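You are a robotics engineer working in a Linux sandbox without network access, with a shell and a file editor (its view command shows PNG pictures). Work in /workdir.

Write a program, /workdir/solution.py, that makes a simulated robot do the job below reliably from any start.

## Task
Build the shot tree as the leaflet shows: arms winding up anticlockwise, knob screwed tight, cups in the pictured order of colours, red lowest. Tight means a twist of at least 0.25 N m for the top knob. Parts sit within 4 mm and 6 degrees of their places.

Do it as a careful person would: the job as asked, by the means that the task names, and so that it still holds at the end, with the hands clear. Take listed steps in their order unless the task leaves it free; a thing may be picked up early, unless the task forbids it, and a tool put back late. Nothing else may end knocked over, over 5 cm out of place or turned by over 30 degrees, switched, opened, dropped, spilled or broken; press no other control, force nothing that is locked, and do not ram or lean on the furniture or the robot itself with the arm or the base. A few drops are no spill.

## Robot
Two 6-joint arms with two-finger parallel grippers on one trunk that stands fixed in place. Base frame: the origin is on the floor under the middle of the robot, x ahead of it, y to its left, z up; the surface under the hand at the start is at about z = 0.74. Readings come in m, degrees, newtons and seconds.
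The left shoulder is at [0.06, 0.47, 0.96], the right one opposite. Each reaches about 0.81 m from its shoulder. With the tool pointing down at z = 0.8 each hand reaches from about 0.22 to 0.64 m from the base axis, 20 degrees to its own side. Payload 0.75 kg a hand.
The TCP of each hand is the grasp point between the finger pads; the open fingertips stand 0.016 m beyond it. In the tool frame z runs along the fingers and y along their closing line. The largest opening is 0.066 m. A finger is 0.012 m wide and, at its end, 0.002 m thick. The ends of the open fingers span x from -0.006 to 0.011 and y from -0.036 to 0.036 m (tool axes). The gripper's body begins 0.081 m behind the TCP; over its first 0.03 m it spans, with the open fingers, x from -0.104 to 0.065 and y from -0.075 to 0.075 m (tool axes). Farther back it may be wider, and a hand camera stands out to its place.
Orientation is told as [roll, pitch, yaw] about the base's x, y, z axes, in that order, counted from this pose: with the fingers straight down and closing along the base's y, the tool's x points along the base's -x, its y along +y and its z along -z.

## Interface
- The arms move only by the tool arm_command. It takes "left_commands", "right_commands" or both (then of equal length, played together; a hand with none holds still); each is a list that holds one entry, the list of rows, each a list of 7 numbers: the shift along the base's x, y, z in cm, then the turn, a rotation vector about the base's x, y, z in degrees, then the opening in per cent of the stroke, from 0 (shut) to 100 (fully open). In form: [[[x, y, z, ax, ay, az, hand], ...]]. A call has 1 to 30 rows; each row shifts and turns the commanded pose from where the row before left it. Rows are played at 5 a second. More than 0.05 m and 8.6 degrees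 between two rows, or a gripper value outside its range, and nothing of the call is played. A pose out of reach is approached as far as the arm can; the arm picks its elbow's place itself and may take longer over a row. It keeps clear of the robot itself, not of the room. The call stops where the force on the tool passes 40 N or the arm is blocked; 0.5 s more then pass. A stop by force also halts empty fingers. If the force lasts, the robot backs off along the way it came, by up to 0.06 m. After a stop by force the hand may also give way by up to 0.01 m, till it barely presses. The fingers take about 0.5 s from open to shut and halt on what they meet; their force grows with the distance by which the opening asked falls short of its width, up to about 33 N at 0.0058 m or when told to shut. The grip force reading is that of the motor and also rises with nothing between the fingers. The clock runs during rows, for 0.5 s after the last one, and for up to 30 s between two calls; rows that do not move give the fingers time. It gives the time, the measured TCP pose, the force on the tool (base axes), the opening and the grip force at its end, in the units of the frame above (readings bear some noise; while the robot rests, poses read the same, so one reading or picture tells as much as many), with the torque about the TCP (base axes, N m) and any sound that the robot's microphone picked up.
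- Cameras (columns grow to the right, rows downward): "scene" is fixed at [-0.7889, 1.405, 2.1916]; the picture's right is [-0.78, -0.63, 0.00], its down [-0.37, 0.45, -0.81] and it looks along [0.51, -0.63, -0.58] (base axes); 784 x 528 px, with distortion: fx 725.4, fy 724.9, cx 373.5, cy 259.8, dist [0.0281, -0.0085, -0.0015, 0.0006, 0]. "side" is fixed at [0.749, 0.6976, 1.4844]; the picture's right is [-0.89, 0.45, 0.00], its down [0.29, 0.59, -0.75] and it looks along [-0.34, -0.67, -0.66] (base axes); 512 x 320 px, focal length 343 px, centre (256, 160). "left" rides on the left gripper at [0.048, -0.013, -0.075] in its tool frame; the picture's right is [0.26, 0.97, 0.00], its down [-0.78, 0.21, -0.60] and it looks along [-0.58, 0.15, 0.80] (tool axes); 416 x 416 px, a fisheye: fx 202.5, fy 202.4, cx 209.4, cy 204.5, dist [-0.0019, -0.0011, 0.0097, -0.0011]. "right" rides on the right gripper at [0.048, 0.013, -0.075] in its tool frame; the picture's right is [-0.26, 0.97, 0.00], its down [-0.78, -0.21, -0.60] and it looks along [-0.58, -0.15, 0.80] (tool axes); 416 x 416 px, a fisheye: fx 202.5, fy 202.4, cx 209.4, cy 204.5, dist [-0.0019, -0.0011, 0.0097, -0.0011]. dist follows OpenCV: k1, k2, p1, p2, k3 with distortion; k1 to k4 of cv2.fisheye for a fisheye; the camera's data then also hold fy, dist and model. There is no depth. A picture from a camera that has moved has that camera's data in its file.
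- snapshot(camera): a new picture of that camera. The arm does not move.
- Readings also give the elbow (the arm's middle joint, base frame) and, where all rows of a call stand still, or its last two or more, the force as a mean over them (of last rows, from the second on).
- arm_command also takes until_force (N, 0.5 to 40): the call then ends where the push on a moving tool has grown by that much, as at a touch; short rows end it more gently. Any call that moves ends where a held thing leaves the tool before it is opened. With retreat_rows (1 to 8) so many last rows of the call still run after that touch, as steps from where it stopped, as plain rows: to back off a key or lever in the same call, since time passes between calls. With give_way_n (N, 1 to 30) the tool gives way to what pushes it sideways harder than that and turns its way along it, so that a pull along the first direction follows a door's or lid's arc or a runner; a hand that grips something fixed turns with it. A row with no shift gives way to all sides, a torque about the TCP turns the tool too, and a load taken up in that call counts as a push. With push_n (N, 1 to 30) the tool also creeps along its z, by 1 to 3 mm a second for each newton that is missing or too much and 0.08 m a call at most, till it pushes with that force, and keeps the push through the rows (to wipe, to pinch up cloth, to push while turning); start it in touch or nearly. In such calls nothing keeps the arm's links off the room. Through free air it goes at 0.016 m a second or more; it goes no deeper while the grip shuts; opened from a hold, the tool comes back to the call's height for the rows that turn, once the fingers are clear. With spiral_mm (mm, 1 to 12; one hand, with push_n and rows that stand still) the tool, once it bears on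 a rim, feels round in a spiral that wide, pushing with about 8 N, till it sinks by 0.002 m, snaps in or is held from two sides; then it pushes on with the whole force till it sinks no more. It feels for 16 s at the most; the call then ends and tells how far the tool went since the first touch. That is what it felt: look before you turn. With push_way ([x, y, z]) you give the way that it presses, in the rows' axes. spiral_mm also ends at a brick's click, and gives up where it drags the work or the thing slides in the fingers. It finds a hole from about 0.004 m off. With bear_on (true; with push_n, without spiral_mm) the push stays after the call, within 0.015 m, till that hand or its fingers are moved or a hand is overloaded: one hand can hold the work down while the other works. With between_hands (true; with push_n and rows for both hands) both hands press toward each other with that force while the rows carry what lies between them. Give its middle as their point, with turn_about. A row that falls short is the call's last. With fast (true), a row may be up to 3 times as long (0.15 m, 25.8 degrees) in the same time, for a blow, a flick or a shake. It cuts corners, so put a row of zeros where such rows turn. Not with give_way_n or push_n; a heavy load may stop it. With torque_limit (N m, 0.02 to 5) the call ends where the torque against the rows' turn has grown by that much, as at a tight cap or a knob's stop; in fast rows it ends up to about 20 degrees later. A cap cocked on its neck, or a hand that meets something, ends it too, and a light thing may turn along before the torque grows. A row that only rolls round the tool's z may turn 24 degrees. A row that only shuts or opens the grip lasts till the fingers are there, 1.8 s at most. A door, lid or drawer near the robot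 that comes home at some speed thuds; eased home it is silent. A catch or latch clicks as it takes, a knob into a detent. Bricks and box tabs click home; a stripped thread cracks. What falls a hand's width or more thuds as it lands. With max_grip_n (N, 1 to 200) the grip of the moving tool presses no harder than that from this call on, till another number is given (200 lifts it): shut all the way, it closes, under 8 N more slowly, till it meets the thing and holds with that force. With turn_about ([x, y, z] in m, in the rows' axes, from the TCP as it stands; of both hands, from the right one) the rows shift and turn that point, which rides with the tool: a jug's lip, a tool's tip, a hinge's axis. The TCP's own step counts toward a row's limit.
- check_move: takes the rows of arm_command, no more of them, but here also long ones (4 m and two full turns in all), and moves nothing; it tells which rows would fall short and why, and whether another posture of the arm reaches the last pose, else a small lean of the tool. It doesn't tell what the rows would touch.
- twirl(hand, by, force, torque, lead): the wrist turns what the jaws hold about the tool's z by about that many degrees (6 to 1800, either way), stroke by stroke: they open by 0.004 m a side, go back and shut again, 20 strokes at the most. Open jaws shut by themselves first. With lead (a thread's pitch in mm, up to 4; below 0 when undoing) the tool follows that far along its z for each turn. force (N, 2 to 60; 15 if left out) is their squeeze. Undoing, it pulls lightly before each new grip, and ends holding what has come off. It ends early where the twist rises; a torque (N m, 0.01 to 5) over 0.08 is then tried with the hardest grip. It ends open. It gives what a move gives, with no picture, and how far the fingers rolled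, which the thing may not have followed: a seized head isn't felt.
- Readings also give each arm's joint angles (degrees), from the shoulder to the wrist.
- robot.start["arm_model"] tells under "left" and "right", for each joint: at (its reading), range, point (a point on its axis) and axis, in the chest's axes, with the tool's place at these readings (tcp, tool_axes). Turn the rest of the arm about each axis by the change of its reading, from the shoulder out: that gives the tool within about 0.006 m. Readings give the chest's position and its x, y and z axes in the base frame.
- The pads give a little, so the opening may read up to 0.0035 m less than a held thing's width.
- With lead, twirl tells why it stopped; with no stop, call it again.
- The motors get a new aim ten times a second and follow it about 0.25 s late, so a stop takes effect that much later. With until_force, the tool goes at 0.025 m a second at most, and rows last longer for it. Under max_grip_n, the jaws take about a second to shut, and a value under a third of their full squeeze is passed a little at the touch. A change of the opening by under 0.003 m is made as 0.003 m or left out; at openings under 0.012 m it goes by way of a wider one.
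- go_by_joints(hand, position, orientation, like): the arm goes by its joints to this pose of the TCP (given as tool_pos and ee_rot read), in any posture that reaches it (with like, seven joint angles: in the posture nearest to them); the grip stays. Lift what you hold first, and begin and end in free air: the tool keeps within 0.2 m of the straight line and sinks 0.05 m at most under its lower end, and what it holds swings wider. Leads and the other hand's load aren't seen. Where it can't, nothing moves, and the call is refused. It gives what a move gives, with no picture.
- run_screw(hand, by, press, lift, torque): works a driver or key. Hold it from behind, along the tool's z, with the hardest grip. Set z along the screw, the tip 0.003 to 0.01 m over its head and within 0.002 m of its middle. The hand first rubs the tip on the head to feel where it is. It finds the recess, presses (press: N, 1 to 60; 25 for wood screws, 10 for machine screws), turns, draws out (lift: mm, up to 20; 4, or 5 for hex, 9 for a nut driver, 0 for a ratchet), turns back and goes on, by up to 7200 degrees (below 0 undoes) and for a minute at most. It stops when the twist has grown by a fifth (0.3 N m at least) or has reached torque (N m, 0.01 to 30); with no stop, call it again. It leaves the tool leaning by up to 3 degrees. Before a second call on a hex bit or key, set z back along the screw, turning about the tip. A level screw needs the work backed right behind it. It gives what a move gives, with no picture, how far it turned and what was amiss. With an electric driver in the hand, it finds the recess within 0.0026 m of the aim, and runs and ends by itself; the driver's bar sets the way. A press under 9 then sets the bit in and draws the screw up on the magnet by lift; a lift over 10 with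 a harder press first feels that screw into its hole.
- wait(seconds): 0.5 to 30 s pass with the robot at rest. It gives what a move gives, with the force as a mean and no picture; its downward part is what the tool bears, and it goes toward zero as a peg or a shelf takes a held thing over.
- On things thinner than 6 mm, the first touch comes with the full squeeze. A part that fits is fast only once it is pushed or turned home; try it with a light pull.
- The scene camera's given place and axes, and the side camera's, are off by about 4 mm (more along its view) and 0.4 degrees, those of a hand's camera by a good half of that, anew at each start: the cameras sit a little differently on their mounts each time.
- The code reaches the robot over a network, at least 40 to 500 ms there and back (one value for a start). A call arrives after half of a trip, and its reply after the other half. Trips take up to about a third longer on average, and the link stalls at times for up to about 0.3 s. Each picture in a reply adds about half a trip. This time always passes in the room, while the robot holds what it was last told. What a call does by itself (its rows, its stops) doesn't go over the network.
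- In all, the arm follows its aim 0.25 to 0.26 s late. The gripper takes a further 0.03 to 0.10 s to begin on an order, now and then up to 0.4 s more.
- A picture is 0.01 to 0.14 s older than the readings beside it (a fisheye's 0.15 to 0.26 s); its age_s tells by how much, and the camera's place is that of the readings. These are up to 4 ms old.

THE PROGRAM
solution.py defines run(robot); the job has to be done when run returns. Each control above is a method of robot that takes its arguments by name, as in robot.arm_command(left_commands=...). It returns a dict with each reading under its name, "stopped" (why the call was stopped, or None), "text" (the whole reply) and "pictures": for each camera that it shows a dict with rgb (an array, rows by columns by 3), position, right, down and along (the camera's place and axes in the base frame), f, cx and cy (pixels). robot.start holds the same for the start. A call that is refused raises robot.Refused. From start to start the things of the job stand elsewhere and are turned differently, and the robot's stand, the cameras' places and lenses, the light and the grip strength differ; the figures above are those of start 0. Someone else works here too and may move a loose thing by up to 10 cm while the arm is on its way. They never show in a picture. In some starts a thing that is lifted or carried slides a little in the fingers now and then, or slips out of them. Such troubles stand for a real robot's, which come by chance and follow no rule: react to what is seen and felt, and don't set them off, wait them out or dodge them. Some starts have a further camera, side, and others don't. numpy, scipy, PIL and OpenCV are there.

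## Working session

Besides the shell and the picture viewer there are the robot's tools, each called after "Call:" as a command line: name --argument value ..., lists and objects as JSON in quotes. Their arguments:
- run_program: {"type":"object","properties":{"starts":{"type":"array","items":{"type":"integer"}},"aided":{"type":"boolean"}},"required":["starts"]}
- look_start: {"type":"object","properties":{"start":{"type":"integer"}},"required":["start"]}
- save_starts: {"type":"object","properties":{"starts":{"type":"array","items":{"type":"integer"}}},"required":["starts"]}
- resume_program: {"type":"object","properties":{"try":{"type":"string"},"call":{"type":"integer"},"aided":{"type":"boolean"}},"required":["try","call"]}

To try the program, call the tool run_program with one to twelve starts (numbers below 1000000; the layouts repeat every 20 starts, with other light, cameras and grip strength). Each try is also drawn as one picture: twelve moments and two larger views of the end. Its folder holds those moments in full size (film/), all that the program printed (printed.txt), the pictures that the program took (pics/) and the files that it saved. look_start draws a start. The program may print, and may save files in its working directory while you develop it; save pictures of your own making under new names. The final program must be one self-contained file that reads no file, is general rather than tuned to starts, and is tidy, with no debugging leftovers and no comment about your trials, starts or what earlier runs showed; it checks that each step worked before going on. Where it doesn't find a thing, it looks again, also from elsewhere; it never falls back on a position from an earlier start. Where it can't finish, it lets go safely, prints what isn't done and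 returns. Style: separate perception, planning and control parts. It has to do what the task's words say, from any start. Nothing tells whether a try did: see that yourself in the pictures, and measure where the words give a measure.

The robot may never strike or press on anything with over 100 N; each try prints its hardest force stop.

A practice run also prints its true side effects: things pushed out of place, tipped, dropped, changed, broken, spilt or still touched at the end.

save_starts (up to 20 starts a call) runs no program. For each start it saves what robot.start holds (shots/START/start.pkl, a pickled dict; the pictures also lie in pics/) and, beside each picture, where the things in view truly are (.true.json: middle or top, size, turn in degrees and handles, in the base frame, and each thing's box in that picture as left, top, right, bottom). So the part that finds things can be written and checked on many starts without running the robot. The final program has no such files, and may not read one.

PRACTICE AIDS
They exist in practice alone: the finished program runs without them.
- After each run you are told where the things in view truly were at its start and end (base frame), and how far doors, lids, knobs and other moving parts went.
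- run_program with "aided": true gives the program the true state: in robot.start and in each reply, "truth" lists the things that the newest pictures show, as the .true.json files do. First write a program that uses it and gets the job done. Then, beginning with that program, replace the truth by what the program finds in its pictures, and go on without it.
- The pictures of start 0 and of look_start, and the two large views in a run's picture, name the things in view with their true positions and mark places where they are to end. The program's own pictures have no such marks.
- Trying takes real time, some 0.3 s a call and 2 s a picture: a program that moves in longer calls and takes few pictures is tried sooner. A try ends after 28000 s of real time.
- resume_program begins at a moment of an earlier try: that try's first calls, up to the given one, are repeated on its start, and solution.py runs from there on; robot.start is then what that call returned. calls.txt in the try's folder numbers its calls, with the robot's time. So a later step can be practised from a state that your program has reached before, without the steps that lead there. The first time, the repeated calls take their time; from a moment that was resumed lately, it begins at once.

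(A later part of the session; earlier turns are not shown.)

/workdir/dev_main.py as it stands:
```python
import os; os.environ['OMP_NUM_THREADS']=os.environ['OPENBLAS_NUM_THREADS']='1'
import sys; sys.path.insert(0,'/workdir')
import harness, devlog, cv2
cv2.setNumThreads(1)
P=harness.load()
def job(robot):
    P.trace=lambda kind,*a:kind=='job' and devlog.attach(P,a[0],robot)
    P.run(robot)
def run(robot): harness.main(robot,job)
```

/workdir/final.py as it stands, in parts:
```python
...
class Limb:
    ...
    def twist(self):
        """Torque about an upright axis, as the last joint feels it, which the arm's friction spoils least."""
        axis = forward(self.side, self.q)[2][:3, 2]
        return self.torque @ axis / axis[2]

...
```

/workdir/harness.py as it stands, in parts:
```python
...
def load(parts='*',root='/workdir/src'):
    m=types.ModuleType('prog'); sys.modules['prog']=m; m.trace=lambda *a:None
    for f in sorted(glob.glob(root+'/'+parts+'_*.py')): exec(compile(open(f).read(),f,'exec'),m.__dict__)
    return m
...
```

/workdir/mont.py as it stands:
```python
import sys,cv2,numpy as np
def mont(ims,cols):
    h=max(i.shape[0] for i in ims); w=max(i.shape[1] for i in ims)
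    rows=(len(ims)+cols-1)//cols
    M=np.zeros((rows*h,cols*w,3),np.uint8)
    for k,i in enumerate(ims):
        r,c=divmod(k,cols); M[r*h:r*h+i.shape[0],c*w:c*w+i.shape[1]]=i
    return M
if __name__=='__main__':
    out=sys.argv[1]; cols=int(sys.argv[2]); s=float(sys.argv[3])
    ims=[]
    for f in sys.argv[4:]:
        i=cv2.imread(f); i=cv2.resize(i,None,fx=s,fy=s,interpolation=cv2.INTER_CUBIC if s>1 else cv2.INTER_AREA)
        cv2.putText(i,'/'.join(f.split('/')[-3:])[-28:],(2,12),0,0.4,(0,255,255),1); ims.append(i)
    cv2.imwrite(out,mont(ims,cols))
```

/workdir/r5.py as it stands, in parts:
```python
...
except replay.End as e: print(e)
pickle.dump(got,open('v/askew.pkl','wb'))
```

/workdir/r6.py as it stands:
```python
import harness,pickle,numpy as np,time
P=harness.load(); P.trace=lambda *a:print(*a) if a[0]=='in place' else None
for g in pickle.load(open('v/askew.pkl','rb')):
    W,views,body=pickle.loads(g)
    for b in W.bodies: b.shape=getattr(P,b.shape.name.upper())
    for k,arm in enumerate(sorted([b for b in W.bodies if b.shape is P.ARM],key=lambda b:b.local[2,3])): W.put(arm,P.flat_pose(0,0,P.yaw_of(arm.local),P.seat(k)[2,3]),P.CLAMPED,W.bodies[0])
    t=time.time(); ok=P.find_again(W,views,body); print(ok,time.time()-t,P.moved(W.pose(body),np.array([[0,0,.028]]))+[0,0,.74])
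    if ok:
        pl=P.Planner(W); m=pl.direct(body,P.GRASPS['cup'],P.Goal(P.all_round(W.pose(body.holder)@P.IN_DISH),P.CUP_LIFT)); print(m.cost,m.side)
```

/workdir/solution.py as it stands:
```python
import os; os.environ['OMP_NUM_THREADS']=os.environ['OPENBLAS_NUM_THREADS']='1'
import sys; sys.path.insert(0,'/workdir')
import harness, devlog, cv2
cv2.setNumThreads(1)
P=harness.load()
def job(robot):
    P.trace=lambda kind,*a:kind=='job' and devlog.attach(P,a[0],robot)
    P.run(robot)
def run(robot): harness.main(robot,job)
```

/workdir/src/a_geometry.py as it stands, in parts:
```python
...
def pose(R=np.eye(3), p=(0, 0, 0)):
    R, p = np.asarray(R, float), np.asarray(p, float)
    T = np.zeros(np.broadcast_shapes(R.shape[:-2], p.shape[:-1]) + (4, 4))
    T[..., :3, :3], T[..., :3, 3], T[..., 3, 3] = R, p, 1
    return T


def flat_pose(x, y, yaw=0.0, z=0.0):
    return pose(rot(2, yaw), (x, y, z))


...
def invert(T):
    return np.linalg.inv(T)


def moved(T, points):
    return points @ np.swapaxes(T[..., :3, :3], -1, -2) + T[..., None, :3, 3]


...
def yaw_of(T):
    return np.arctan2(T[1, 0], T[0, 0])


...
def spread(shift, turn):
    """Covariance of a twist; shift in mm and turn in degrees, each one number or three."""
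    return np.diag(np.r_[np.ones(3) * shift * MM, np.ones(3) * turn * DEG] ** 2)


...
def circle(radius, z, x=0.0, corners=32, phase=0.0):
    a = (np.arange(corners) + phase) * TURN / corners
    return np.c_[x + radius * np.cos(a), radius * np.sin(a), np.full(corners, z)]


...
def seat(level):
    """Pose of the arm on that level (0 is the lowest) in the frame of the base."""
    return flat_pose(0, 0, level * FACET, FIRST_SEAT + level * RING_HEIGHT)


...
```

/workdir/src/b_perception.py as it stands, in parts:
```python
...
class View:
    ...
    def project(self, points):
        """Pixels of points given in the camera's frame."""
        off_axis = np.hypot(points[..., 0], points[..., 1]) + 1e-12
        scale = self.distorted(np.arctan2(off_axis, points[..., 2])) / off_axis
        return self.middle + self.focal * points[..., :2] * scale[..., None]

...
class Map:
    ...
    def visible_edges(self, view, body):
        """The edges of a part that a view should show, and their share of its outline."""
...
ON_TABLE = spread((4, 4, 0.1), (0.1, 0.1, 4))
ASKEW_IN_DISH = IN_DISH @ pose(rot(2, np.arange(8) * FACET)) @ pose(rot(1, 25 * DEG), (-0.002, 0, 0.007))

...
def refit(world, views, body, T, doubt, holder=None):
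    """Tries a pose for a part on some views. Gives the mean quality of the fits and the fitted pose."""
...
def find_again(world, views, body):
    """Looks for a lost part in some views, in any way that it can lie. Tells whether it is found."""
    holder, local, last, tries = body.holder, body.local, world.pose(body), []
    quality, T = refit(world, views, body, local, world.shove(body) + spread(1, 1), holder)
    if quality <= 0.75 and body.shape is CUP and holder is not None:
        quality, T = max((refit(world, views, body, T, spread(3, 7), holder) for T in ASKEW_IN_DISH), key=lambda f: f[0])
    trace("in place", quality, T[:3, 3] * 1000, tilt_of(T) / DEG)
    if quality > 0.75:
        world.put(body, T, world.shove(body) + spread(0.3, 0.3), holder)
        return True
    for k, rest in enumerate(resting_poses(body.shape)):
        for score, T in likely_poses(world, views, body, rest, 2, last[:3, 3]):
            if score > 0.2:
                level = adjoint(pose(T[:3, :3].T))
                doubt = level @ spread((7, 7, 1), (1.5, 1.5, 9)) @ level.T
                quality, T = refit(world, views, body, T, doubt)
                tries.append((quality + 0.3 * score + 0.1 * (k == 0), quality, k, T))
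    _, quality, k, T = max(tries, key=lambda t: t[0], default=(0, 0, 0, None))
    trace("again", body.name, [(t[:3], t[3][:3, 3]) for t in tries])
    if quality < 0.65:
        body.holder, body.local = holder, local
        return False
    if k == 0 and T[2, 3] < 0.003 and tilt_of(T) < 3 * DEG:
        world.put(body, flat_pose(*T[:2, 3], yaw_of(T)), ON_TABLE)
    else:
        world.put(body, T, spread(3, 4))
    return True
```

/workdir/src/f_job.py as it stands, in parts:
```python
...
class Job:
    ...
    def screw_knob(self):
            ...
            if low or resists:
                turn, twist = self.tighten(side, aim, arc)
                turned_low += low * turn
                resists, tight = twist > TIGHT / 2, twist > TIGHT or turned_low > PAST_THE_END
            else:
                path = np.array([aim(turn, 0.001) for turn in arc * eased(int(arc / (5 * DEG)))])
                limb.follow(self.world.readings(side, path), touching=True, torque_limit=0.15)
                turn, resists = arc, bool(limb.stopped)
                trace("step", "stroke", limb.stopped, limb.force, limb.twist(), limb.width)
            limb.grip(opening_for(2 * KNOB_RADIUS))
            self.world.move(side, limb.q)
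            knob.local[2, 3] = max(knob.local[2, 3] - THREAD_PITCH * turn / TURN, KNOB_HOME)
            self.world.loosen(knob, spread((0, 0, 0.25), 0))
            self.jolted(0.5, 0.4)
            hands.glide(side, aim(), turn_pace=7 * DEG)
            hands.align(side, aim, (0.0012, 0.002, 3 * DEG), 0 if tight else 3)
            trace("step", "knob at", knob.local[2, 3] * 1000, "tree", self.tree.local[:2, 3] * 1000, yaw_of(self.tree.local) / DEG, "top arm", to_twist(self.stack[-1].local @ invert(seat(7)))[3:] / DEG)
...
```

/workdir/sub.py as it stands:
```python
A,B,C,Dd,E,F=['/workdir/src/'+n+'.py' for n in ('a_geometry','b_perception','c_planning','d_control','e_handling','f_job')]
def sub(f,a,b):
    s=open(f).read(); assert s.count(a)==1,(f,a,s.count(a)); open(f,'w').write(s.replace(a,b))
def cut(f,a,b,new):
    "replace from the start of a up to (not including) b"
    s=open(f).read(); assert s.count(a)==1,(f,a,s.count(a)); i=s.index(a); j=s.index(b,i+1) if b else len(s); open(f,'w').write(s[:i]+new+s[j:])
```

```bash
cd /workdir && cat fake.py; cat > r7.py <<'E'
import harness,pickle,numpy as np,time,cv2
from mont import mont
P=harness.load(); ims=[]
for g in pickle.load(open('v/askew.pkl','rb'))[1:2]:
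    W,views,body=pickle.loads(g)
    for b in W.bodies: b.shape=getattr(P,b.shape.name.upper())
    for k,arm in enumerate(sorted([b for b in W.bodies if b.shape is P.ARM],key=lambda b:b.local[2,3])): W.put(arm,P.flat_pose(0,0,P.yaw_of(arm.local),P.seat(k)[2,3]),P.CLAMPED,W.bodies[0])
    holder=body.holder
    fits=[P.refit(W,views,body,T,P.spread(3,7),holder) for T in P.ASKEW_IN_DISH]
    for q,T in fits: print(round(q,2),T[:3,3]*1000,T[:3,2])
    body.local=max(fits,key=lambda f:f[0])[1]
    for v in views:
        e,s=W.visible_edges(v,body); px=v.project(P.moved(P.invert(v.camera)@W.pose(body),e.points)); c=px.mean(0).astype(int)
        im=cv2.resize(np.clip(v.tone[:,:,::-1]*185,0,255).astype(np.uint8),None,fx=4,fy=4,interpolation=cv2.INTER_CUBIC)
        for p in px: cv2.circle(im,(int(p[0]*4+2),int(p[1]*4+2)),1,(0,255,0),-1)
        im=cv2.copyMakeBorder(im,200,200,200,200,0); ims.append(im[c[1]*4:c[1]*4+400,c[0]*4:c[0]*4+400])
cv2.imwrite('v/a.png',mont(ims,3))
E
python3 r7.py
```

```text
"kinematic stand-in: the map is the truth; tests flow and planning"
import os; os.environ['OMP_NUM_THREADS']=os.environ['OPENBLAS_NUM_THREADS']='1'
import harness,sys,json,time,pickle,numpy as np,devlog,traceback
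from scipy.spatial.transform import Rotation as Rot
P=harness.load(); D=P.DEG; P.print=lambda *a:None
def layout(s):
    T={}
    for c in ['scene','side','left','right']:
        try: th=json.load(open(f'shots/{s}/pics/000_{c}.true.json'))['things']
        except FileNotFoundError: continue
        for t in th: T[tuple(t['centre'])]=t
    return [(t['name'],P.flat_pose(*t['centre'][:2],t['yaw']*D)@P.flat_pose(-0.0515*('arm' in t['name']),0)) for t in T.values()]
KNOWN={4:((.415,-.06),(.489,-.197)),6:((.465,-.01),(.336,-.091)),7:((.465,-.11),(.323,-.182)),8:((.465,-.01),(.334,-.06)),9:((.415,-.06),(.439,.156)),10:((.465,-.01),(.306,-.076)),11:((.515,-.11),(.702,-.223)),12:((.465,-.11),(.33,-.135)),13:((.465,-.01),(.335,.203)),14:((.465,-.01),(.307,.025))}
class Fake:
    class Refused(Exception): pass
    def __init__(s):
        s.start=pickle.load(open('shots/0/start.pkl','rb')); s.r=dict(s.start); s.log=[0]; s.width=0.036; s.strokes=0; s.rows=0
        s.C={}
        for h in P.SIDES: q=P.inverse(h,P.tool_reading(h,s.r)); s.C[h]=P.forward(h,q-P.JOINT_SAG*P.gravity_levers(h,q))[2]
    def arm_command(s,**k):
        h='left' if 'left_commands' in k else 'right'; rows=k[h+'_commands'][0]; C=C0=s.C[h]; s.log.append(0); s.rows+=len(rows)+3
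        for row in rows:
            assert np.linalg.norm(row[:3])<=5 and np.linalg.norm(row[3:6])<=8.6 and 0<=row[6]<=100
            C=P.pose(Rot.from_rotvec(np.array(row[3:6])*D).as_matrix()@C[:3,:3],C[:3,3]+np.array(row[:3])/100)
        s.C[h]=C; q=c=P.inverse(h,C)
        for _ in range(3): q=c+P.JOINT_SAG*P.gravity_levers(h,q)
        T=P.forward(h,q)[2]; r=s.r=dict(s.r,stopped=None); j=s.job
        r[h+'_tool_pos']=T[:3,3]+[0,0,0.74]; r[h+'_ee_rot']=Rot.from_matrix(T[:3,:3]@P.FINGERS_DOWN.T).as_euler('xyz',degrees=True)
        r[h+'_grip_width']=rows[-1][6]/100*0.066 or s.width-0.001
        r[h+'_ft_torque']=[0,0,0.5*(j.knob.holder is j.tree and j.knob.local[2,3]<0.2025)]
        return r
def make(s,post=None,seed=0):
    R=Fake(); j=P.Job(R); R.job=j; W=j.world; H=j.hands; rng=np.random.default_rng(s+100*seed); lay=layout(s)
    j.tree=W.add(P.TREE,'dark')
    for n,T in lay:
        b=W.add(P.ARM,'gold') if 'arm' in n else W.add(P.CUP,n.split()[0]); b.local=T
    j.knob=W.add(P.KNOB,'dark'); dr=W.drums([j.tree,j.knob])
    if post is None:
        c=np.array([(0.465,-0.01,0.005),(0.415,-0.06,0.005),(0.465,-0.11,0.005),(0.515,-0.11,0.005),(0.465,-0.06,0.005),(0.415,-0.01,0.005)]); post=KNOWN[s][0] if s in KNOWN else c[dr.distance(c,0.2).argmax()][:2]
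    j.tree.local=P.flat_pose(*post); dr=W.drums([j.knob])
    while 1:
        c=np.array([rng.uniform(0.28,0.66),rng.uniform(-0.45,0.45),0.005])
        if dr.distance(c[None])[0]>0.045 and np.linalg.norm(c[:2]-post)>0.15: j.knob.local=P.flat_pose(*c[:2]); break
    if s in KNOWN and not seed: j.knob.local=P.flat_pose(*KNOWN[s][1])
    if seed: j.tree.local=P.flat_pose(*rng.normal(0,0.005,2))@j.tree.local@P.flat_pose(0,0,rng.normal(0,0.02))
    if seed:
        for h in P.SIDES: W.calibration[h][0]=rng.normal(0,[.8,.3,.3,2.5,1.5,2.5])*D
    j.arms=[b for b in W.bodies if b.shape is P.ARM]; j.cups=sorted((b for b in W.bodies if b.shape is P.CUP),key=lambda b:P.COLOUR_ORDER.index(b.colour))
    def survey():
        for h,L in H.limbs.items(): L.travel([P.mirrored(h,P.PARK)]); W.move(h,L.q)
        for b in W.bodies: j.planner.extent.include(b)
        j.tree.local=j.tree.local@P.flat_pose(0,0,j.planner.tree_turn(j.tree,j.cups))
    def look(side):
        for b in W.bodies: b.seen=True
    reach=H.reach
    def myreach(body,side,grasp,*a): R.width=float(grasp['width']); return reach(body,side,grasp,*a)
    j.survey=survey; H.look=look; H.reach=myreach
    return R,j
if __name__=='__main__':
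  for s in eval(sys.argv[1]):
    R,j=make(s%20,seed=s//20); t=time.process_time(); out=[]
    if len(j.world.bodies)<18: print(s,'incomplete'); continue
    def trace(kind,*a):
        if kind=='step':
            if a[0]=='reach': out.append('%s%s%.1f'%(a[1].split()[0][:3],a[2][0].upper(),a[3]['cost']))
            elif a[0]=='put down': out.append('>')
            elif a[0]=='arc': out.append('arc%d'%a[1])
            elif a[0]=='TROUBLE': out.append('\n  !!%s!!'%a[1])
    P.trace=trace
    if len(sys.argv)>2: devlog.attach(P,j,R,False)
    j.build(); j.hands.withdraw()
    if j.to_do(): out.append('FAILED')
    print(s,j.tree.local[:2,3],round(P.yaw_of(j.tree.local)/D),'calls',len(R.log),'cpu %d'%(time.process_time()-t),' '.join(out),flush=True)
0.34 [95.14  1.   12.67] [ 0.28 -0.02  0.96]
0.53 [90.67 -5.56  8.85] [0.1  0.66 0.74]
0.61 [96.94 -4.68 10.48] [-0.1   0.71  0.69]
0.59 [99.8  -4.51 13.64] [-0.13  0.73  0.67]
0.46 [102.01   0.    12.16] [-0.34  0.03  0.94]
0.48 [101.12   3.4    8.61] [-0.35 -0.23  0.91]
0.4 [98.51  4.06  9.03] [ 0.25 -0.28  0.93]
0.46 [101.99   0.27  13.8 ] [ 0.23 -0.21  0.95]
```

View /workdir/v/a.png

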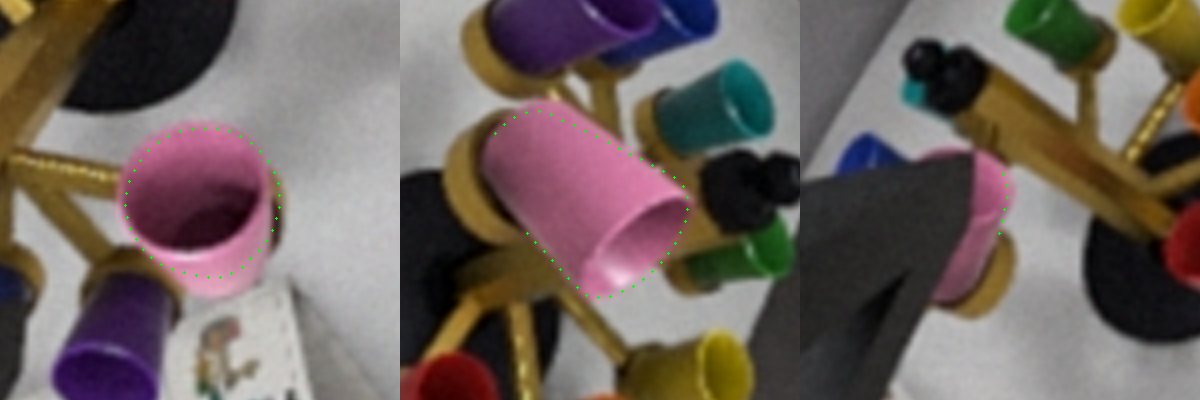

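```bash
cd /workdir && cat > /tmp/ed3.py <<'E'
from sub import *
sub(B,"pose(rot(1, 25 * DEG), (-0.002, 0, 0.007))","pose(rot(1, 42 * DEG), (-0.008, 0, 0.011))")
sub(B,'''        quality, T = max((refit(world, views, body, T, spread(3, 7), holder) for T in ASKEW_IN_DISH), key=lambda f: f[0])
''','''        fits = [refit(world, views, body, T, spread(3, 7), holder) for T in ASKEW_IN_DISH]
        quality, T = refit(world, views, body, max(fits, key=lambda fit: fit[0])[1], spread(3, 4), holder)
''')
sub(F,'limb.stopped, limb.force, limb.twist()','limb.stopped, limb.twist()')
E
PYTHONPATH=. python3 /tmp/ed3.py; python3 r6.py; sed -i 's/0.5\*(j.knob.holder is j.tree and j.knob.local\[2,3\]<0.2025)/0.6*(j.knob.holder is j.tree and j.knob.local[2,3]<0.2017)/' fake.py;  (timeout 550 python3 fake.py "range(0,20,2)" > f0.txt 2>&1 &  timeout 550 python3 fake.py "range(1,20,2)" > f1.txt 2>&1; wait); cat f0.txt f1.txt | cut -c1-260
```

```text
in place 0.9024390243902438 [98.8  -8.32 15.96] 56.5669465173939
True 0.1346909999847412 [[0.53 0.07 0.95]]
0.04023844634214921 left
in place 0.9024390243902439 [98.88 -8.32 15.94] 56.585633663203495
True 0.15165328979492188 [[0.53 0.07 0.95]]
0.04087345846513528 left
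in place 0.9075052854122622 [103.54  -6.44  17.78] 59.472720158419044
True 0.1313765048980713 [[0.53 0.07 0.95]]
0.04000000000000001 left
0 [ 0.47 -0.01] 90 calls 350 cpu 10 armL0.5 armR0.5 armL0.6 armR0.5 armR0.5 armL3.3 armR2.5 armL0.6 knoL0.5 arc100 knoR0.9 redR1.0 oraL0.0 yelR0.0 greL0.0 teaR0.0 bluL0.0 > bluR0.0 purR0.6 pinL0.0
2 [ 0.41 -0.01] 180 calls 363 cpu 16 armL1.6 > armR0.5 armR0.5 armL0.5 armL0.5 armL0.5 armL1.0 armL0.5 armL0.0 > armL0.6 knoR0.0 arc100 knoR0.1 redR0.0 oraL0.0 yelR0.0 greL0.0 > greR3.4 teaR0.0 bluL0.0 purR0.5 pinL0.0
4 [ 0.41 -0.06] 90 calls 362 cpu 14 armR0.0 > armL0.5 armR0.5 armL0.8 armR0.5 armR0.5 armR0.5 armR1.2 armL0.0 > armL0.7 knoR0.7 arc100 knoR0.0 redR0.0 oraL0.0 yelR0.0 greL0.1 teaR0.0 bluL0.4 > bluR0.0 purR0.0 pinL0.0
6 [ 0.47 -0.01] 90 calls 336 cpu 12 armL0.5 armL0.6 armL0.6 armR0.5 armL0.5 armR1.0 armR1.2 armR0.8 > armR0.6 knoR0.2 arc100 knoR0.9 redR1.0 oraL0.0 yelR0.0 greL0.0 teaR0.0 bluR0.4 purR0.6 pinL0.0
8 [ 0.47 -0.01] 90 calls 373 cpu 14 armL0.5 armR0.5 armR0.5 armL0.6 armL0.5 armL0.0 > armR0.6 armR1.9 > armR0.5 armR1.9 > armR0.6 knoR0.2 arc100 knoR0.9 redR1.1 oraL0.0 yelR0.0 greL0.0 teaR0.0 bluL0.0 > bluR0.0 purR0.6 pinL0.0
10 [ 0.47 -0.01] 90 calls 370 cpu 15 armR2.9 > armL0.5 armL0.5 armR0.5 armR0.5 armR0.9 armR1.4 armL0.0 > armL0.6 armL0.7 > armR0.6 knoR0.2 arc100 knoR0.9 redR2.0 oraL0.0 yelR0.0 greL0.0 teaR0.0 bluL0.0 > bluR0.0 purR0.6 pinL0.0
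12 [ 0.47 -0.11] 135 calls 392 cpu 13 knoR0.0 > armR0.5 armR0.5 armR0.5 armR1.0 armR1.9 armL0.0 > armR0.7 armL0.0 > armR0.6 armL0.3 > armR0.9 knoR0.0 arc100 knoR0.0 redR0.0 oraL0.0 yelR0.0 greL0.0 > greR0.0 teaR0.0 bluL2.0 > bluR0.0 purR0.1 pinL0.0
14 [ 0.47 -0.01] 90 calls 350 cpu 14 armL0.5 armL0.5 armR0.5 armR0.5 armL0.5 armL0.5 armL2.9 armL0.3 > armL0.6 knoR0.2 arc100 knoR0.9 redR1.1 oraL0.0 yelR0.0 greL0.0 teaR0.0 bluL0.0 > bluR0.0 purR0.6 pinL0.0
16 [ 0.47 -0.11] 135 calls 382 cpu 13 armR0.2 > armR0.5 armR0.5 armR0.5 armR0.9 armR1.0 armR0.6 armL0.0 > armR0.7 armL1.3 knoL0.0 > knoR0.0 arc100 knoR0.0 redR0.0 oraL0.0 yelR0.0 greL0.0 > greR0.0 teaR0.0 bluL0.4 > bluR0.0 purR0.1 pinL0.0
18 [ 0.52 -0.11] 135 calls 400 cpu 13 armR0.5 armR0.5 armR0.5 armR0.5 armR0.5 armR0.0 > armR0.5 armL0.0 > armR0.5 armL0.8 > armR0.6 knoL0.2 > knoR0.0 arc100 knoR0.1 redR0.0 oraL0.1 yelR0.0 greL0.0 > greR0.0 teaR0.0 bluL0.0 > bluR0.6 purR1.6 pinL0.4
1 [ 0.47 -0.01] 90 calls 349 cpu 14 armL0.5 armR0.8 armR0.5 armR0.5 armR0.5 armR0.5 armL0.6 armR2.9 > armR0.9 knoR0.2 arc100 knoR0.9 redR1.0 oraL1.1 yelR0.0 greL0.0 teaR0.0 bluL0.0 > bluR0.0 purR0.6 pinL0.0
3 [ 0.41 -0.01] 180 calls 352 cpu 15 armR0.5 armR0.5 armR0.5 armL0.5 armL0.8 armL0.5 armR2.2 armL1.0 > armL0.6 knoR0.0 arc100 knoR0.1 redR0.0 oraL0.0 yelR0.0 greL0.0 > greR3.4 teaR0.0 bluL0.0 purR0.5 pinL0.0
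5 [ 0.47 -0.06] 90 calls 375 cpu 13 armR0.5 armR0.5 armR0.5 armR0.5 armL1.0 armL0.0 > armL1.4 armL0.0 > armL1.1 greL0.0 > armL2.5 > armL1.0 knoR0.0 arc100 knoR0.1 redR0.4 oraL0.0 yelR0.0 greR0.0 teaR0.0 bluL0.0 > bluR0.0 purR0.1 pinL0.4
7 [ 0.47 -0.11] 135 calls 377 cpu 13 armR0.3 > armR0.5 armR0.5 armR0.5 armR0.5 armR1.2 armL1.1 armL0.0 > armR0.5 armL0.7 > armR0.6 knoR0.1 arc100 knoR0.0 redR0.0 oraL0.0 yelR0.0 greL0.0 > greR0.0 teaR0.0 bluL0.0 > bluR0.0 purR0.1 pinL0.0
9 [ 0.41 -0.06] 90 calls 383 cpu 14 purR0.0 > armR0.9 > armR0.5 armR0.5 armR0.5 armR0.5 armR0.5 armL0.7 armL0.0 > armL0.5 armL2.7 > armR1.4 knoL0.5 arc100 knoR0.0 redR0.0 oraL0.0 yelR0.0 greL0.1 teaR0.0 bluL0.0 > bluR0.0 purR0.0 pinL0.0
11 [ 0.52 -0.11] 135 calls 365 cpu 13 armR2.7 > armR0.5 armR0.5 armR0.5 armR0.5 armR0.5 armR0.5 armR0.0 > armR0.5 armL0.0 > armR0.6 knoR1.6 arc100 knoR0.1 redR0.0 oraL0.1 yelR0.0 greL0.0 > greR0.0 teaR0.0 bluR0.9 purR1.6 pinL0.4
13 [ 0.47 -0.01] 90 calls 372 cpu 15 armR0.7 > armL0.5 armR0.5 armR0.5 armL0.7 armR0.5 armR1.6 armL0.2 > armL0.6 armL0.0 > armL0.6 knoL0.5 arc100 knoR0.9 redR1.0 oraL0.0 yelR0.0 greL0.0 teaR0.0 bluL0.0 > bluR0.0 purR0.6 pinL0.1
15 [ 0.47 -0.01] 90 calls 369 cpu 16 armL0.5 armR0.5 armR0.5 armR0.5 armR0.5 armL0.5 armL0.0 > armL0.6 armL0.3 > armR0.6 knoR0.2 > knoR0.2 arc100 knoR0.9 redR1.0 oraL0.0 yelR0.0 greL0.0 teaR0.0 bluL0.0 > bluR0.0 purR0.6 pinL2.1
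17 [ 0.47 -0.06] 90 calls 354 cpu 10 armR0.5 armR0.7 armR0.9 armR0.4 > armR0.5 armL0.8 armL1.3 armL0.0 > armL0.9 armL1.3 knoR0.0 arc100 knoR0.1 redR0.4 oraL0.0 yelR0.0 greL0.4 teaR0.0 bluR1.7 purR0.1 pinL0.4
19 [ 0.47 -0.06] 90 calls 368 cpu 13 armR0.5 armR0.5 armR0.5 armR0.5 armL1.1 armL0.9 armL0.0 > armL0.9 armL0.7 > armR0.6 knoL1.2 arc100 knoR0.1 redR0.4 oraL0.0 yelR0.0 greL0.4 teaR0.0 bluL1.6 > bluR0.0 purR0.1 pinL0.4
```

```bash
cd /workdir && cp dev_main.py solution.py && cp -r src old/src_030
```

```text
(no output)
```

Call:
run_program --starts '[300,301,303,305,309,310,311,312,315]'

```text
start 300: the program ran to its end; ended at 2086 s after 1144 calls; force stops 0; side effects: none; picture: runs/030_start300/film.png
truly, at the start (base frame, m): tree arm middle [0.305, 0.145, 0.75], turned 78.0 degrees; red shot cup middle [0.278, -0.439, 0.768], turned -15.0 degrees; tree arm middle [0.301, -0.27, 0.75], turned -52.0 degrees; orange shot cup middle [0.51, 0.302, 0.768], turned 92.0 degrees; tree arm middle [0.416, 0.19, 0.75], turned -120.0 degrees; yellow shot cup middle [0.608, -0.3, 0.768], turned 170.0 degrees; tree arm middle [0.409, -0.277, 0.75], turned -97.0 degrees; green shot cup middle [0.347, 0.368, 0.768], turned -111.0 degrees; tree arm middle [0.621, 0.022, 0.75], turned -72.0 degrees; teal shot cup middle [0.375, -0.423, 0.768], turned 168.0 degrees; tree arm middle [0.528, -0.207, 0.75], turned 90.0 degrees; blue shot cup middle [0.651, 0.315, 0.768], turned 21.0 degrees; tree arm middle [0.586, 0.186, 0.75], turned 117.0 degrees; purple shot cup middle [0.466, -0.402, 0.768], turned 168.0 degrees; tree arm middle [0.603, -0.14, 0.75], turned 86.0 degrees; pink shot cup middle [0.437, 0.42, 0.768], turned 134.0 degrees
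truly, at the end (base frame, m): tree arm middle [0.517, -0.017, 0.91], turned -6.0 degrees; red shot cup middle [0.472, 0.086, 0.806], turned -122.0 degrees; tree arm middle [0.427, -0.046, 0.847], turned -139.0 degrees; orange shot cup middle [0.402, 0.062, 0.827], turned -48.0 degrees; tree arm middle [0.468, 0.039, 0.784], turned 87.0 degrees; yellow shot cup middle [0.369, -0.005, 0.848], turned 138.0 degrees; tree arm middle [0.414, -0.009, 0.826], turned 176.0 degrees; green shot cup middle [0.392, -0.077, 0.869], turned 155.0 degrees; tree arm middle [0.462, -0.064, 0.868], turned -95.0 degrees; teal shot cup middle [0.458, -0.109, 0.89], turned 89.0 degrees; tree arm middle [0.432, 0.027, 0.805], turned 131.0 degrees; blue shot cup middle [0.528, -0.088, 0.911], turned 48.0 degrees; tree arm middle [0.506, 0.02, 0.931], turned 39.0 degrees; purple shot cup middle [0.564, -0.022, 0.932], turned 163.0 degrees; tree arm middle [0.499, -0.052, 0.889], turned -51.0 degrees; pink shot cup middle [0.543, 0.049, 0.953], turned 54.0 degrees
Setback: the knob is not on the stud
The shot tree is built.
calls 1145 real 3002 cpu 66

start 301: the program ran to its end; ended at 1649 s after 697 calls; force stops 0; side effects: none; picture: runs/030_start301/film.png
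truly, at the start (base frame, m): tree arm middle [0.439, 0.368, 0.75], turned 107.0 degrees; red shot cup middle [0.437, -0.507, 0.768], turned -125.0 degrees; tree arm middle [0.415, -0.279, 0.75], turned 10.0 degrees; orange shot cup middle [0.632, 0.076, 0.768], turned -79.0 degrees; tree arm middle [0.48, 0.16, 0.75], turned -78.0 degrees; yellow shot cup middle [0.611, -0.382, 0.768], turned -159.0 degrees; tree arm middle [0.45, -0.169, 0.75], turned 162.0 degrees; green shot cup middle [0.372, 0.216, 0.768], turned -75.0 degrees; tree arm middle [0.633, -0.045, 0.75], turned -84.0 degrees; teal shot cup middle [0.347, -0.383, 0.768], turned -156.0 degrees; tree arm middle [0.537, -0.405, 0.75], turned -85.0 degrees; blue shot cup middle [0.322, 0.413, 0.768], turned -159.0 degrees; tree arm middle [0.3, 0.001, 0.75], turned -129.0 degrees; purple shot cup middle [0.293, -0.265, 0.768], turned -11.0 degrees; tree arm middle [0.608, -0.209, 0.75], turned -45.0 degrees; pink shot cup middle [0.631, 0.267, 0.768], turned -102.0 degrees
truly, at the end (base frame, m): tree arm middle [0.516, -0.011, 0.868], turned -1.0 degrees; red shot cup middle [0.368, -0.01, 0.806], turned 115.0 degrees; tree arm middle [0.466, 0.041, 0.91], turned 89.0 degrees; orange shot cup middle [0.397, -0.08, 0.827], turned -49.0 degrees; tree arm middle [0.465, -0.062, 0.826], turned -90.0 degrees; yellow shot cup middle [0.465, -0.107, 0.848], turned -144.0 degrees; tree arm middle [0.414, -0.01, 0.784], turned -180.0 degrees; green shot cup middle [0.535, -0.079, 0.869], turned 118.0 degrees; tree arm middle [0.429, 0.027, 0.931], turned 134.0 degrees; teal shot cup middle [0.563, -0.012, 0.89], turned -157.0 degrees; tree arm middle [0.501, -0.047, 0.847], turned -46.0 degrees; blue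 shot cup middle [0.537, 0.058, 0.911], turned 93.0 degrees; tree arm middle [0.502, 0.025, 0.889], turned 44.0 degrees; purple shot cup middle [0.468, 0.089, 0.932], turned -73.0 degrees; tree arm middle [0.429, -0.047, 0.805], turned -135.0 degrees; pink shot cup middle [0.397, 0.059, 0.953], turned 137.0 degrees
The shot tree is built.
calls 698 real 2036 cpu 54

start 303: the program ran to its end; ended at 605 s after 363 calls; force stops 0; side effects: none; picture: runs/030_start303/film.png
truly, at the start (base frame, m): tree arm middle [0.531, 0.466, 0.75], turned -10.0 degrees; red shot cup middle [0.326, -0.337, 0.768], turned 44.0 degrees; tree arm middle [0.301, -0.17, 0.75], turned 100.0 degrees; orange shot cup middle [0.353, 0.327, 0.768], turned -166.0 degrees; tree arm middle [0.497, 0.187, 0.75], turned 180.0 degrees; yellow shot cup middle [0.64, -0.306, 0.768], turned 135.0 degrees; tree arm middle [0.392, -0.221, 0.75], turned -90.0 degrees; green shot cup middle [0.514, 0.272, 0.768], turned -33.0 degrees; tree arm middle [0.624, 0.049, 0.75], turned 98.0 degrees; teal shot cup middle [0.562, -0.331, 0.768], turned 158.0 degrees; tree arm middle [0.502, -0.203, 0.75], turned -79.0 degrees; blue shot cup middle [0.715, 0.393, 0.768], turned 38.0 degrees; tree arm middle [0.68, 0.196, 0.75], turned 35.0 degrees; purple shot cup middle [0.459, -0.498, 0.768], turned -66.0 degrees; tree arm middle [0.607, -0.173, 0.75], turned 99.0 degrees; pink shot cup middle [0.311, 0.435, 0.768], turned -18.0 degrees
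truly, at the end (base frame, m): tree arm middle [0.531, 0.466, 0.75], turned -10.0 degrees; red shot cup middle [0.326, -0.337, 0.768], turned 44.0 degrees; tree arm middle [0.421, -0.019, 0.826], turned 168.0 degrees; orange shot cup middle [0.353, 0.327, 0.768], turned -166.0 degrees; tree arm middle [0.46, -0.08, 0.868], turned -103.0 degrees; yellow shot cup middle [0.64, -0.306, 0.768], turned 135.0 degrees; tree arm middle [0.486, 0.02, 0.784], turned 73.0 degrees; green shot cup middle [0.514, 0.272, 0.768], turned -33.0 degrees; tree arm middle [0.624, 0.049, 0.75], turned 98.0 degrees; teal shot cup middle [0.562, -0.331, 0.768], turned 158.0 degrees; tree arm middle [0.426, -0.055, 0.847], turned -150.0 degrees; blue shot cup middle [0.715, 0.393, 0.768], turned 38.0 degrees; tree arm middle [0.557, 0.208, 0.75], turned 52.0 degrees; purple shot cup middle [0.459, -0.498, 0.768], turned -66.0 degrees; tree arm middle [0.447, 0.016, 0.805], turned 118.0 degrees; pink shot cup middle [0.311, 0.435, 0.768], turned -18.0 degrees
Setback: the arm does not go on
Setback: cannot make out the arm in the hand
Setback: cannot make out the arm in the hand
Setback: cannot make out the arm in the hand
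Setback: cannot make out the arm in the hand
Setback: cannot make out the arm in the hand
Setback: cannot make out the arm in the hand
Setback: cannot make out the arm in the hand
While withdrawing: cannot make out the arm in the hand
While withdrawing: cannot make out the arm in the hand
While withdrawing: cannot make out the arm in the hand
Not done: arm 6 on the post, arm 7 on the post, arm 8 on the post, knob on the stud, knob tight, red cup in its dish, orange cup in its dish, yellow cup in its dish, green cup in its dish, teal cup in its dish, blue cup in its dish, purple cup in its dish, pink cup in its dish
calls 364 real 736 cpu 37

start 305: the program ran to its end; ended at 1429 s after 789 calls; force stops 0; side effects: none; picture: runs/030_start305/film.png
truly, at the start (base frame, m): tree arm middle [0.307, -0.034, 0.75], turned -117.0 degrees; red shot cup middle [0.313, -0.499, 0.768], turned 66.0 degrees; tree arm middle [0.465, -0.276, 0.75], turned -68.0 degrees; orange shot cup middle [0.289, 0.235, 0.768], turned -87.0 degrees; tree arm middle [0.516, 0.229, 0.75], turned -7.0 degrees; yellow shot cup middle [0.507, -0.422, 0.768], turned -35.0 degrees; tree arm middle [0.356, -0.301, 0.75], turned -79.0 degrees; green shot cup middle [0.531, 0.118, 0.768], turned -58.0 degrees; tree arm middle [0.664, 0.17, 0.75], turned -103.0 degrees; teal shot cup middle [0.498, -0.516, 0.768], turned -97.0 degrees; tree arm middle [0.623, -0.003, 0.75], turned 82.0 degrees; blue shot cup middle [0.474, 0.306, 0.768], turned 16.0 degrees; tree arm middle [0.541, 0.439, 0.75], turned -164.0 degrees; purple shot cup middle [0.396, -0.505, 0.768], turned -132.0 degrees; tree arm middle [0.568, -0.279, 0.75], turned -91.0 degrees; pink shot cup middle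 [0.299, 0.092, 0.768], turned 165.0 degrees
truly, at the end (base frame, m): tree arm middle [0.501, -0.096, 0.847], turned -41.0 degrees; red shot cup middle [0.365, -0.067, 0.806], turned -111.0 degrees; tree arm middle [0.411, -0.065, 0.784], turned -176.0 degrees; orange shot cup middle [0.397, -0.136, 0.827], turned 155.0 degrees; tree arm middle [0.513, -0.058, 0.868], turned 4.0 degrees; yellow shot cup middle [0.469, -0.159, 0.848], turned -76.0 degrees; tree arm middle [0.465, -0.113, 0.826], turned -87.0 degrees; green shot cup middle [0.536, -0.126, 0.869], turned -70.0 degrees; tree arm middle [0.459, -0.01, 0.91], turned 93.0 degrees; teal shot cup middle [0.561, -0.055, 0.89], turned 146.0 degrees; tree arm middle [0.423, -0.028, 0.931], turned 138.0 degrees; blue shot cup middle [0.527, 0.012, 0.911], turned -55.0 degrees; tree arm middle [0.496, -0.023, 0.889], turned 48.0 degrees; purple shot cup middle [0.457, 0.036, 0.932], turned 52.0 degrees; tree arm middle [0.428, -0.1, 0.805], turned -131.0 degrees; pink shot cup middle [0.389, 0.003, 0.953], turned 153.0 degrees
Setback: cannot get the fingers round the arm
The shot tree is built.
calls 790 real 1880 cpu 59

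start 309: the program ran to its end; ended at 2368 s after 1255 calls; force stops 0; side effects: none; picture: runs/030_start309/film.png
truly, at the start (base frame, m): tree arm middle [0.26, -0.119, 0.75], turned -114.0 degrees; red shot cup middle [0.392, -0.548, 0.768], turned -44.0 degrees; tree arm middle [0.272, -0.334, 0.75], turned -96.0 degrees; orange shot cup middle [0.501, 0.292, 0.768], turned -30.0 degrees; tree arm middle [0.316, 0.112, 0.75], turned 145.0 degrees; yellow shot cup middle [0.604, -0.429, 0.768], turned 47.0 degrees; tree arm middle [0.356, -0.231, 0.75], turned -93.0 degrees; green shot cup middle [0.311, 0.246, 0.768], turned -142.0 degrees; tree arm middle [0.428, 0.382, 0.75], turned -168.0 degrees; teal shot cup middle [0.499, -0.419, 0.768], turned -177.0 degrees; tree arm middle [0.547, -0.211, 0.75], turned 103.0 degrees; blue shot cup middle [0.555, 0.182, 0.768], turned 88.0 degrees; tree arm middle [0.662, 0.109, 0.75], turned -106.0 degrees; purple shot cup middle [0.43, -0.198, 0.768], turned -81.0 degrees; tree arm middle [0.612, -0.036, 0.75], turned -169.0 degrees; pink shot cup middle [0.296, 0.385, 0.768], turned -91.0 degrees
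truly, at the end (base frame, m): tree arm middle [0.39, -0.028, 0.805], turned 124.0 degrees; red shot cup middle [0.438, 0.027, 0.806], turned 95.0 degrees; tree arm middle [0.376, -0.098, 0.847], turned -147.0 degrees; orange shot cup middle [0.364, 0.01, 0.827], turned -175.0 degrees; tree arm middle [0.469, -0.082, 0.91], turned -14.0 degrees; yellow shot cup middle [0.323, -0.052, 0.848], turned -55.0 degrees; tree arm middle [0.429, -0.02, 0.784], turned 79.0 degrees; green shot cup middle [0.336, -0.124, 0.869], turned 145.0 degrees; tree arm middle [0.446, -0.114, 0.889], turned -58.0 degrees; teal shot cup middle [0.399, -0.166, 0.89], turned 111.0 degrees; tree arm middle [0.368, -0.061, 0.826], turned 169.0 degrees; blue shot cup middle [0.471, -0.153, 0.911], turned -164.0 degrees; tree arm middle [0.463, -0.044, 0.931], turned 31.0 degrees; purple shot cup middle [0.514, -0.094, 0.932], turned 175.0 degrees; tree arm middle [0.408, -0.121, 0.868], turned -102.0 degrees; pink shot cup middle [0.503, -0.019, 0.953], turned 135.0 degrees
Setback: the arm slipped out of the right hand
Setback: the knob is not down and tight
The shot tree is built.
calls 1256 real 3334 cpu 72

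start 310: the program ran to its end; ended at 1417 s after 721 calls; force stops 0; side effects: none; picture: runs/030_start310/film.png
truly, at the start (base frame, m): tree arm middle [0.301, 0.193, 0.75], turned 77.0 degrees; red shot cup middle [0.547, -0.14, 0.768], turned 1.0 degrees; tree arm middle [0.288, -0.229, 0.75], turned -101.0 degrees; orange shot cup middle [0.383, 0.357, 0.768], turned 122.0 degrees; tree arm middle [0.394, 0.207, 0.75], turned 87.0 degrees; yellow shot cup middle [0.52, -0.447, 0.768], turned 77.0 degrees; tree arm middle [0.42, -0.187, 0.75], turned -87.0 degrees; green shot cup middle [0.483, 0.4, 0.768], turned 178.0 degrees; tree arm middle [0.524, 0.216, 0.75], turned -178.0 degrees; teal shot cup middle [0.502, -0.231, 0.768], turned -31.0 degrees; tree arm middle [0.545, -0.322, 0.75], turned 11.0 degrees; blue shot cup middle [0.568, 0.423, 0.768], turned -3.0 degrees; tree arm middle [0.625, 0.114, 0.75], turned 177.0 degrees; purple shot cup middle [0.384, -0.332, 0.768], turned -176.0 degrees; tree arm middle [0.633, -0.012, 0.75], turned 63.0 degrees; pink shot cup middle [0.616, 0.335, 0.768], turned 141.0 degrees
truly, at the end (base frame, m): tree arm middle [0.429, 0.026, 0.805], turned 135.0 degrees; red shot cup middle [0.466, 0.088, 0.806], turned -73.0 degrees; tree arm middle [0.501, -0.047, 0.889], turned -46.0 degrees; orange shot cup middle [0.396, 0.058, 0.827], turned -38.0 degrees; tree arm middle [0.465, 0.041, 0.784], turned 90.0 degrees; yellow shot cup middle [0.368, -0.009, 0.848], turned 32.0 degrees; tree arm middle [0.414, -0.01, 0.826], turned 180.0 degrees; green shot cup middle [0.397, -0.08, 0.869], turned 86.0 degrees; tree arm middle [0.517, -0.011, 0.91], turned -1.0 degrees; teal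 shot cup middle [0.465, -0.107, 0.89], turned -31.0 degrees; tree arm middle [0.429, -0.046, 0.847], turned -135.0 degrees; blue shot cup middle [0.535, -0.08, 0.911], turned 43.0 degrees; tree arm middle [0.502, 0.026, 0.931], turned 44.0 degrees; purple shot cup middle [0.564, -0.013, 0.932], turned 167.0 degrees; tree arm middle [0.465, -0.062, 0.868], turned -91.0 degrees; pink shot cup middle [0.536, 0.058, 0.953], turned 48.0 degrees
Setback: the arm slipped out of the left hand
Setback: the knob slipped out of the right hand
The shot tree is built.
calls 722 real 1785 cpu 62

start 311: the program ran to its end; ended at 1811 s after 828 calls; force stops 0; side effects: none; picture: runs/030_start311/film.png
truly, at the start (base frame, m): tree arm middle [0.323, 0.012, 0.75], turned -91.0 degrees; red shot cup middle [0.652, -0.467, 0.768], turned 75.0 degrees; tree arm middle [0.328, -0.334, 0.75], turned -93.0 degrees; orange shot cup middle [0.386, 0.232, 0.768], turned 69.0 degrees; tree arm middle [0.362, -0.158, 0.75], turned 58.0 degrees; yellow shot cup middle [0.467, -0.527, 0.768], turned -163.0 degrees; tree arm middle [0.427, -0.327, 0.75], turned -92.0 degrees; green shot cup middle [0.528, 0.094, 0.768], turned 138.0 degrees; tree arm middle [0.671, -0.087, 0.75], turned -79.0 degrees; teal shot cup middle [0.583, -0.513, 0.768], turned 176.0 degrees; tree arm middle [0.527, -0.302, 0.75], turned 85.0 degrees; blue shot cup middle [0.393, 0.158, 0.768], turned -153.0 degrees; tree arm middle [0.655, 0.24, 0.75], turned -27.0 degrees; purple shot cup middle [0.375, -0.457, 0.768], turned 104.0 degrees; tree arm middle [0.62, -0.339, 0.75], turned -96.0 degrees; pink shot cup middle [0.479, 0.286, 0.768], turned 1.0 degrees
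truly, at the end (base frame, m): tree arm middle [0.547, -0.162, 0.868], turned -55.0 degrees; red shot cup middle [0.459, -0.04, 0.806], turned 38.0 degrees; tree arm middle [0.568, -0.129, 0.889], turned -11.0 degrees; orange shot cup middle [0.419, -0.105, 0.827], turned -6.0 degrees; tree arm middle [0.487, -0.078, 0.784], turned 126.0 degrees; yellow shot cup middle [0.439, -0.176, 0.848], turned 53.0 degrees; tree arm middle [0.509, -0.17, 0.847], turned -100.0 degrees; green shot cup middle [0.501, -0.216, 0.869], turned 143.0 degrees; tree arm middle [0.476, -0.15, 0.826], turned -144.0 degrees; teal shot cup middle [0.575, -0.199, 0.89], turned -147.0 degrees; tree arm middle [0.466, -0.112, 0.805], turned 171.0 degrees; blue shot cup middle [0.613, -0.138, 0.911], turned -147.0 degrees; tree arm middle [0.526, -0.069, 0.931], turned 80.0 degrees; purple shot cup middle [0.599, -0.063, 0.932], turned 123.0 degrees; tree arm middle [0.56, -0.09, 0.91], turned 35.0 degrees; pink shot cup middle [0.535, -0.024, 0.953], turned -69.0 degrees
Setback: the orange cup is not where it was
The shot tree is built.
calls 829 real 2301 cpu 59

start 312: the program ran to its end; ended at 1544 s after 750 calls; force stops 0; side effects: none; picture: runs/030_start312/film.png
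truly, at the start (base frame, m): tree arm middle [0.303, 0.05, 0.75], turned 92.0 degrees; red shot cup middle [0.347, -0.274, 0.768], turned 132.0 degrees; tree arm middle [0.358, -0.426, 0.75], turned -117.0 degrees; orange shot cup middle [0.313, 0.208, 0.768], turned 49.0 degrees; tree arm middle [0.438, 0.029, 0.75], turned 178.0 degrees; yellow shot cup middle [0.572, -0.562, 0.768], turned -126.0 degrees; tree arm middle [0.646, -0.394, 0.75], turned 91.0 degrees; green shot cup middle [0.335, 0.323, 0.768], turned 150.0 degrees; tree arm middle [0.512, 0.165, 0.75], turned -42.0 degrees; teal shot cup middle [0.528, -0.452, 0.768], turned 119.0 degrees; tree arm middle [0.473, -0.294, 0.75], turned 93.0 degrees; blue shot cup middle [0.634, 0.019, 0.768], turned 143.0 degrees; tree arm middle [0.677, 0.146, 0.75], turned 30.0 degrees; purple shot cup middle [0.302, -0.542, 0.768], turned -9.0 degrees; tree arm middle [0.605, -0.217, 0.75], turned -106.0 degrees; pink shot cup middle [0.52, 0.354, 0.768], turned -170.0 degrees
truly, at the end (base frame, m): tree arm middle [0.429, -0.146, 0.826], turned -136.0 degrees; red shot cup middle [0.398, -0.039, 0.806], turned -2.0 degrees; tree arm middle [0.465, -0.161, 0.847], turned -91.0 degrees; orange shot cup middle [0.368, -0.109, 0.827], turned -42.0 degrees; tree arm middle [0.501, -0.147, 0.868], turned -46.0 degrees; yellow shot cup middle [0.396, -0.179, 0.848], turned -156.0 degrees; tree arm middle [0.517, -0.111, 0.889], turned -1.0 degrees; green shot cup middle [0.465, -0.207, 0.869], turned 164.0 degrees; tree arm middle [0.502, -0.074, 0.91], turned 44.0 degrees; teal shot cup middle [0.534, -0.179, 0.89], turned 119.0 degrees; tree arm middle [0.43, -0.073, 0.784], turned 134.0 degrees; blue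 shot cup middle [0.564, -0.112, 0.911], turned -173.0 degrees; tree arm middle [0.466, -0.059, 0.931], turned 89.0 degrees; purple shot cup middle [0.536, -0.042, 0.932], turned 156.0 degrees; tree arm middle [0.414, -0.109, 0.805], turned 179.0 degrees; pink shot cup middle [0.468, -0.013, 0.953], turned 111.0 degrees
The shot tree is built.
calls 751 real 1885 cpu 54

start 315: the program ran to its end; ended at 1447 s after 722 calls; force stops 0; side effects: none; picture: runs/030_start315/film.png
truly, at the start (base frame, m): tree arm middle [0.316, 0.094, 0.75], turned -109.0 degrees; red shot cup middle [0.474, -0.398, 0.768], turned -171.0 degrees; tree arm middle [0.325, -0.19, 0.75], turned -97.0 degrees; orange shot cup middle [0.42, 0.41, 0.768], turned 86.0 degrees; tree arm middle [0.402, 0.201, 0.75], turned 87.0 degrees; yellow shot cup middle [0.573, -0.15, 0.768], turned 47.0 degrees; tree arm middle [0.412, -0.192, 0.75], turned -92.0 degrees; green shot cup middle [0.538, 0.322, 0.768], turned -154.0 degrees; tree arm middle [0.495, 0.168, 0.75], turned 79.0 degrees; teal shot cup middle [0.35, -0.441, 0.768], turned 44.0 degrees; tree arm middle [0.484, -0.236, 0.75], turned -90.0 degrees; blue shot cup middle [0.455, 0.316, 0.768], turned 163.0 degrees; tree arm middle [0.664, 0.273, 0.75], turned 100.0 degrees; purple shot cup middle [0.285, -0.367, 0.768], turned 78.0 degrees; tree arm middle [0.581, -0.335, 0.75], turned -68.0 degrees; pink shot cup middle [0.626, 0.062, 0.768], turned 59.0 degrees
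truly, at the end (base frame, m): tree arm middle [0.501, -0.046, 0.847], turned -46.0 degrees; red shot cup middle [0.367, -0.006, 0.806], turned 128.0 degrees; tree arm middle [0.429, -0.045, 0.805], turned -136.0 degrees; orange shot cup middle [0.395, -0.077, 0.827], turned 10.0 degrees; tree arm middle [0.503, 0.027, 0.889], turned 44.0 degrees; yellow shot cup middle [0.463, -0.106, 0.848], turned -2.0 degrees; tree arm middle [0.414, -0.008, 0.784], turned 179.0 degrees; green shot cup middle [0.533, -0.079, 0.869], turned -110.0 degrees; tree arm middle [0.467, 0.042, 0.91], turned 89.0 degrees; teal shot cup middle [0.563, -0.011, 0.89], turned 57.0 degrees; tree arm middle [0.464, -0.061, 0.826], turned -92.0 degrees; blue shot cup middle [0.537, 0.058, 0.911], turned 56.0 degrees; tree arm middle [0.43, 0.028, 0.931], turned 133.0 degrees; purple shot cup middle [0.468, 0.09, 0.932], turned -162.0 degrees; tree arm middle [0.517, -0.01, 0.868], turned -1.0 degrees; pink shot cup middle [0.398, 0.063, 0.953], turned 117.0 degrees
The shot tree is built.
calls 723 real 1833 cpu 57
```

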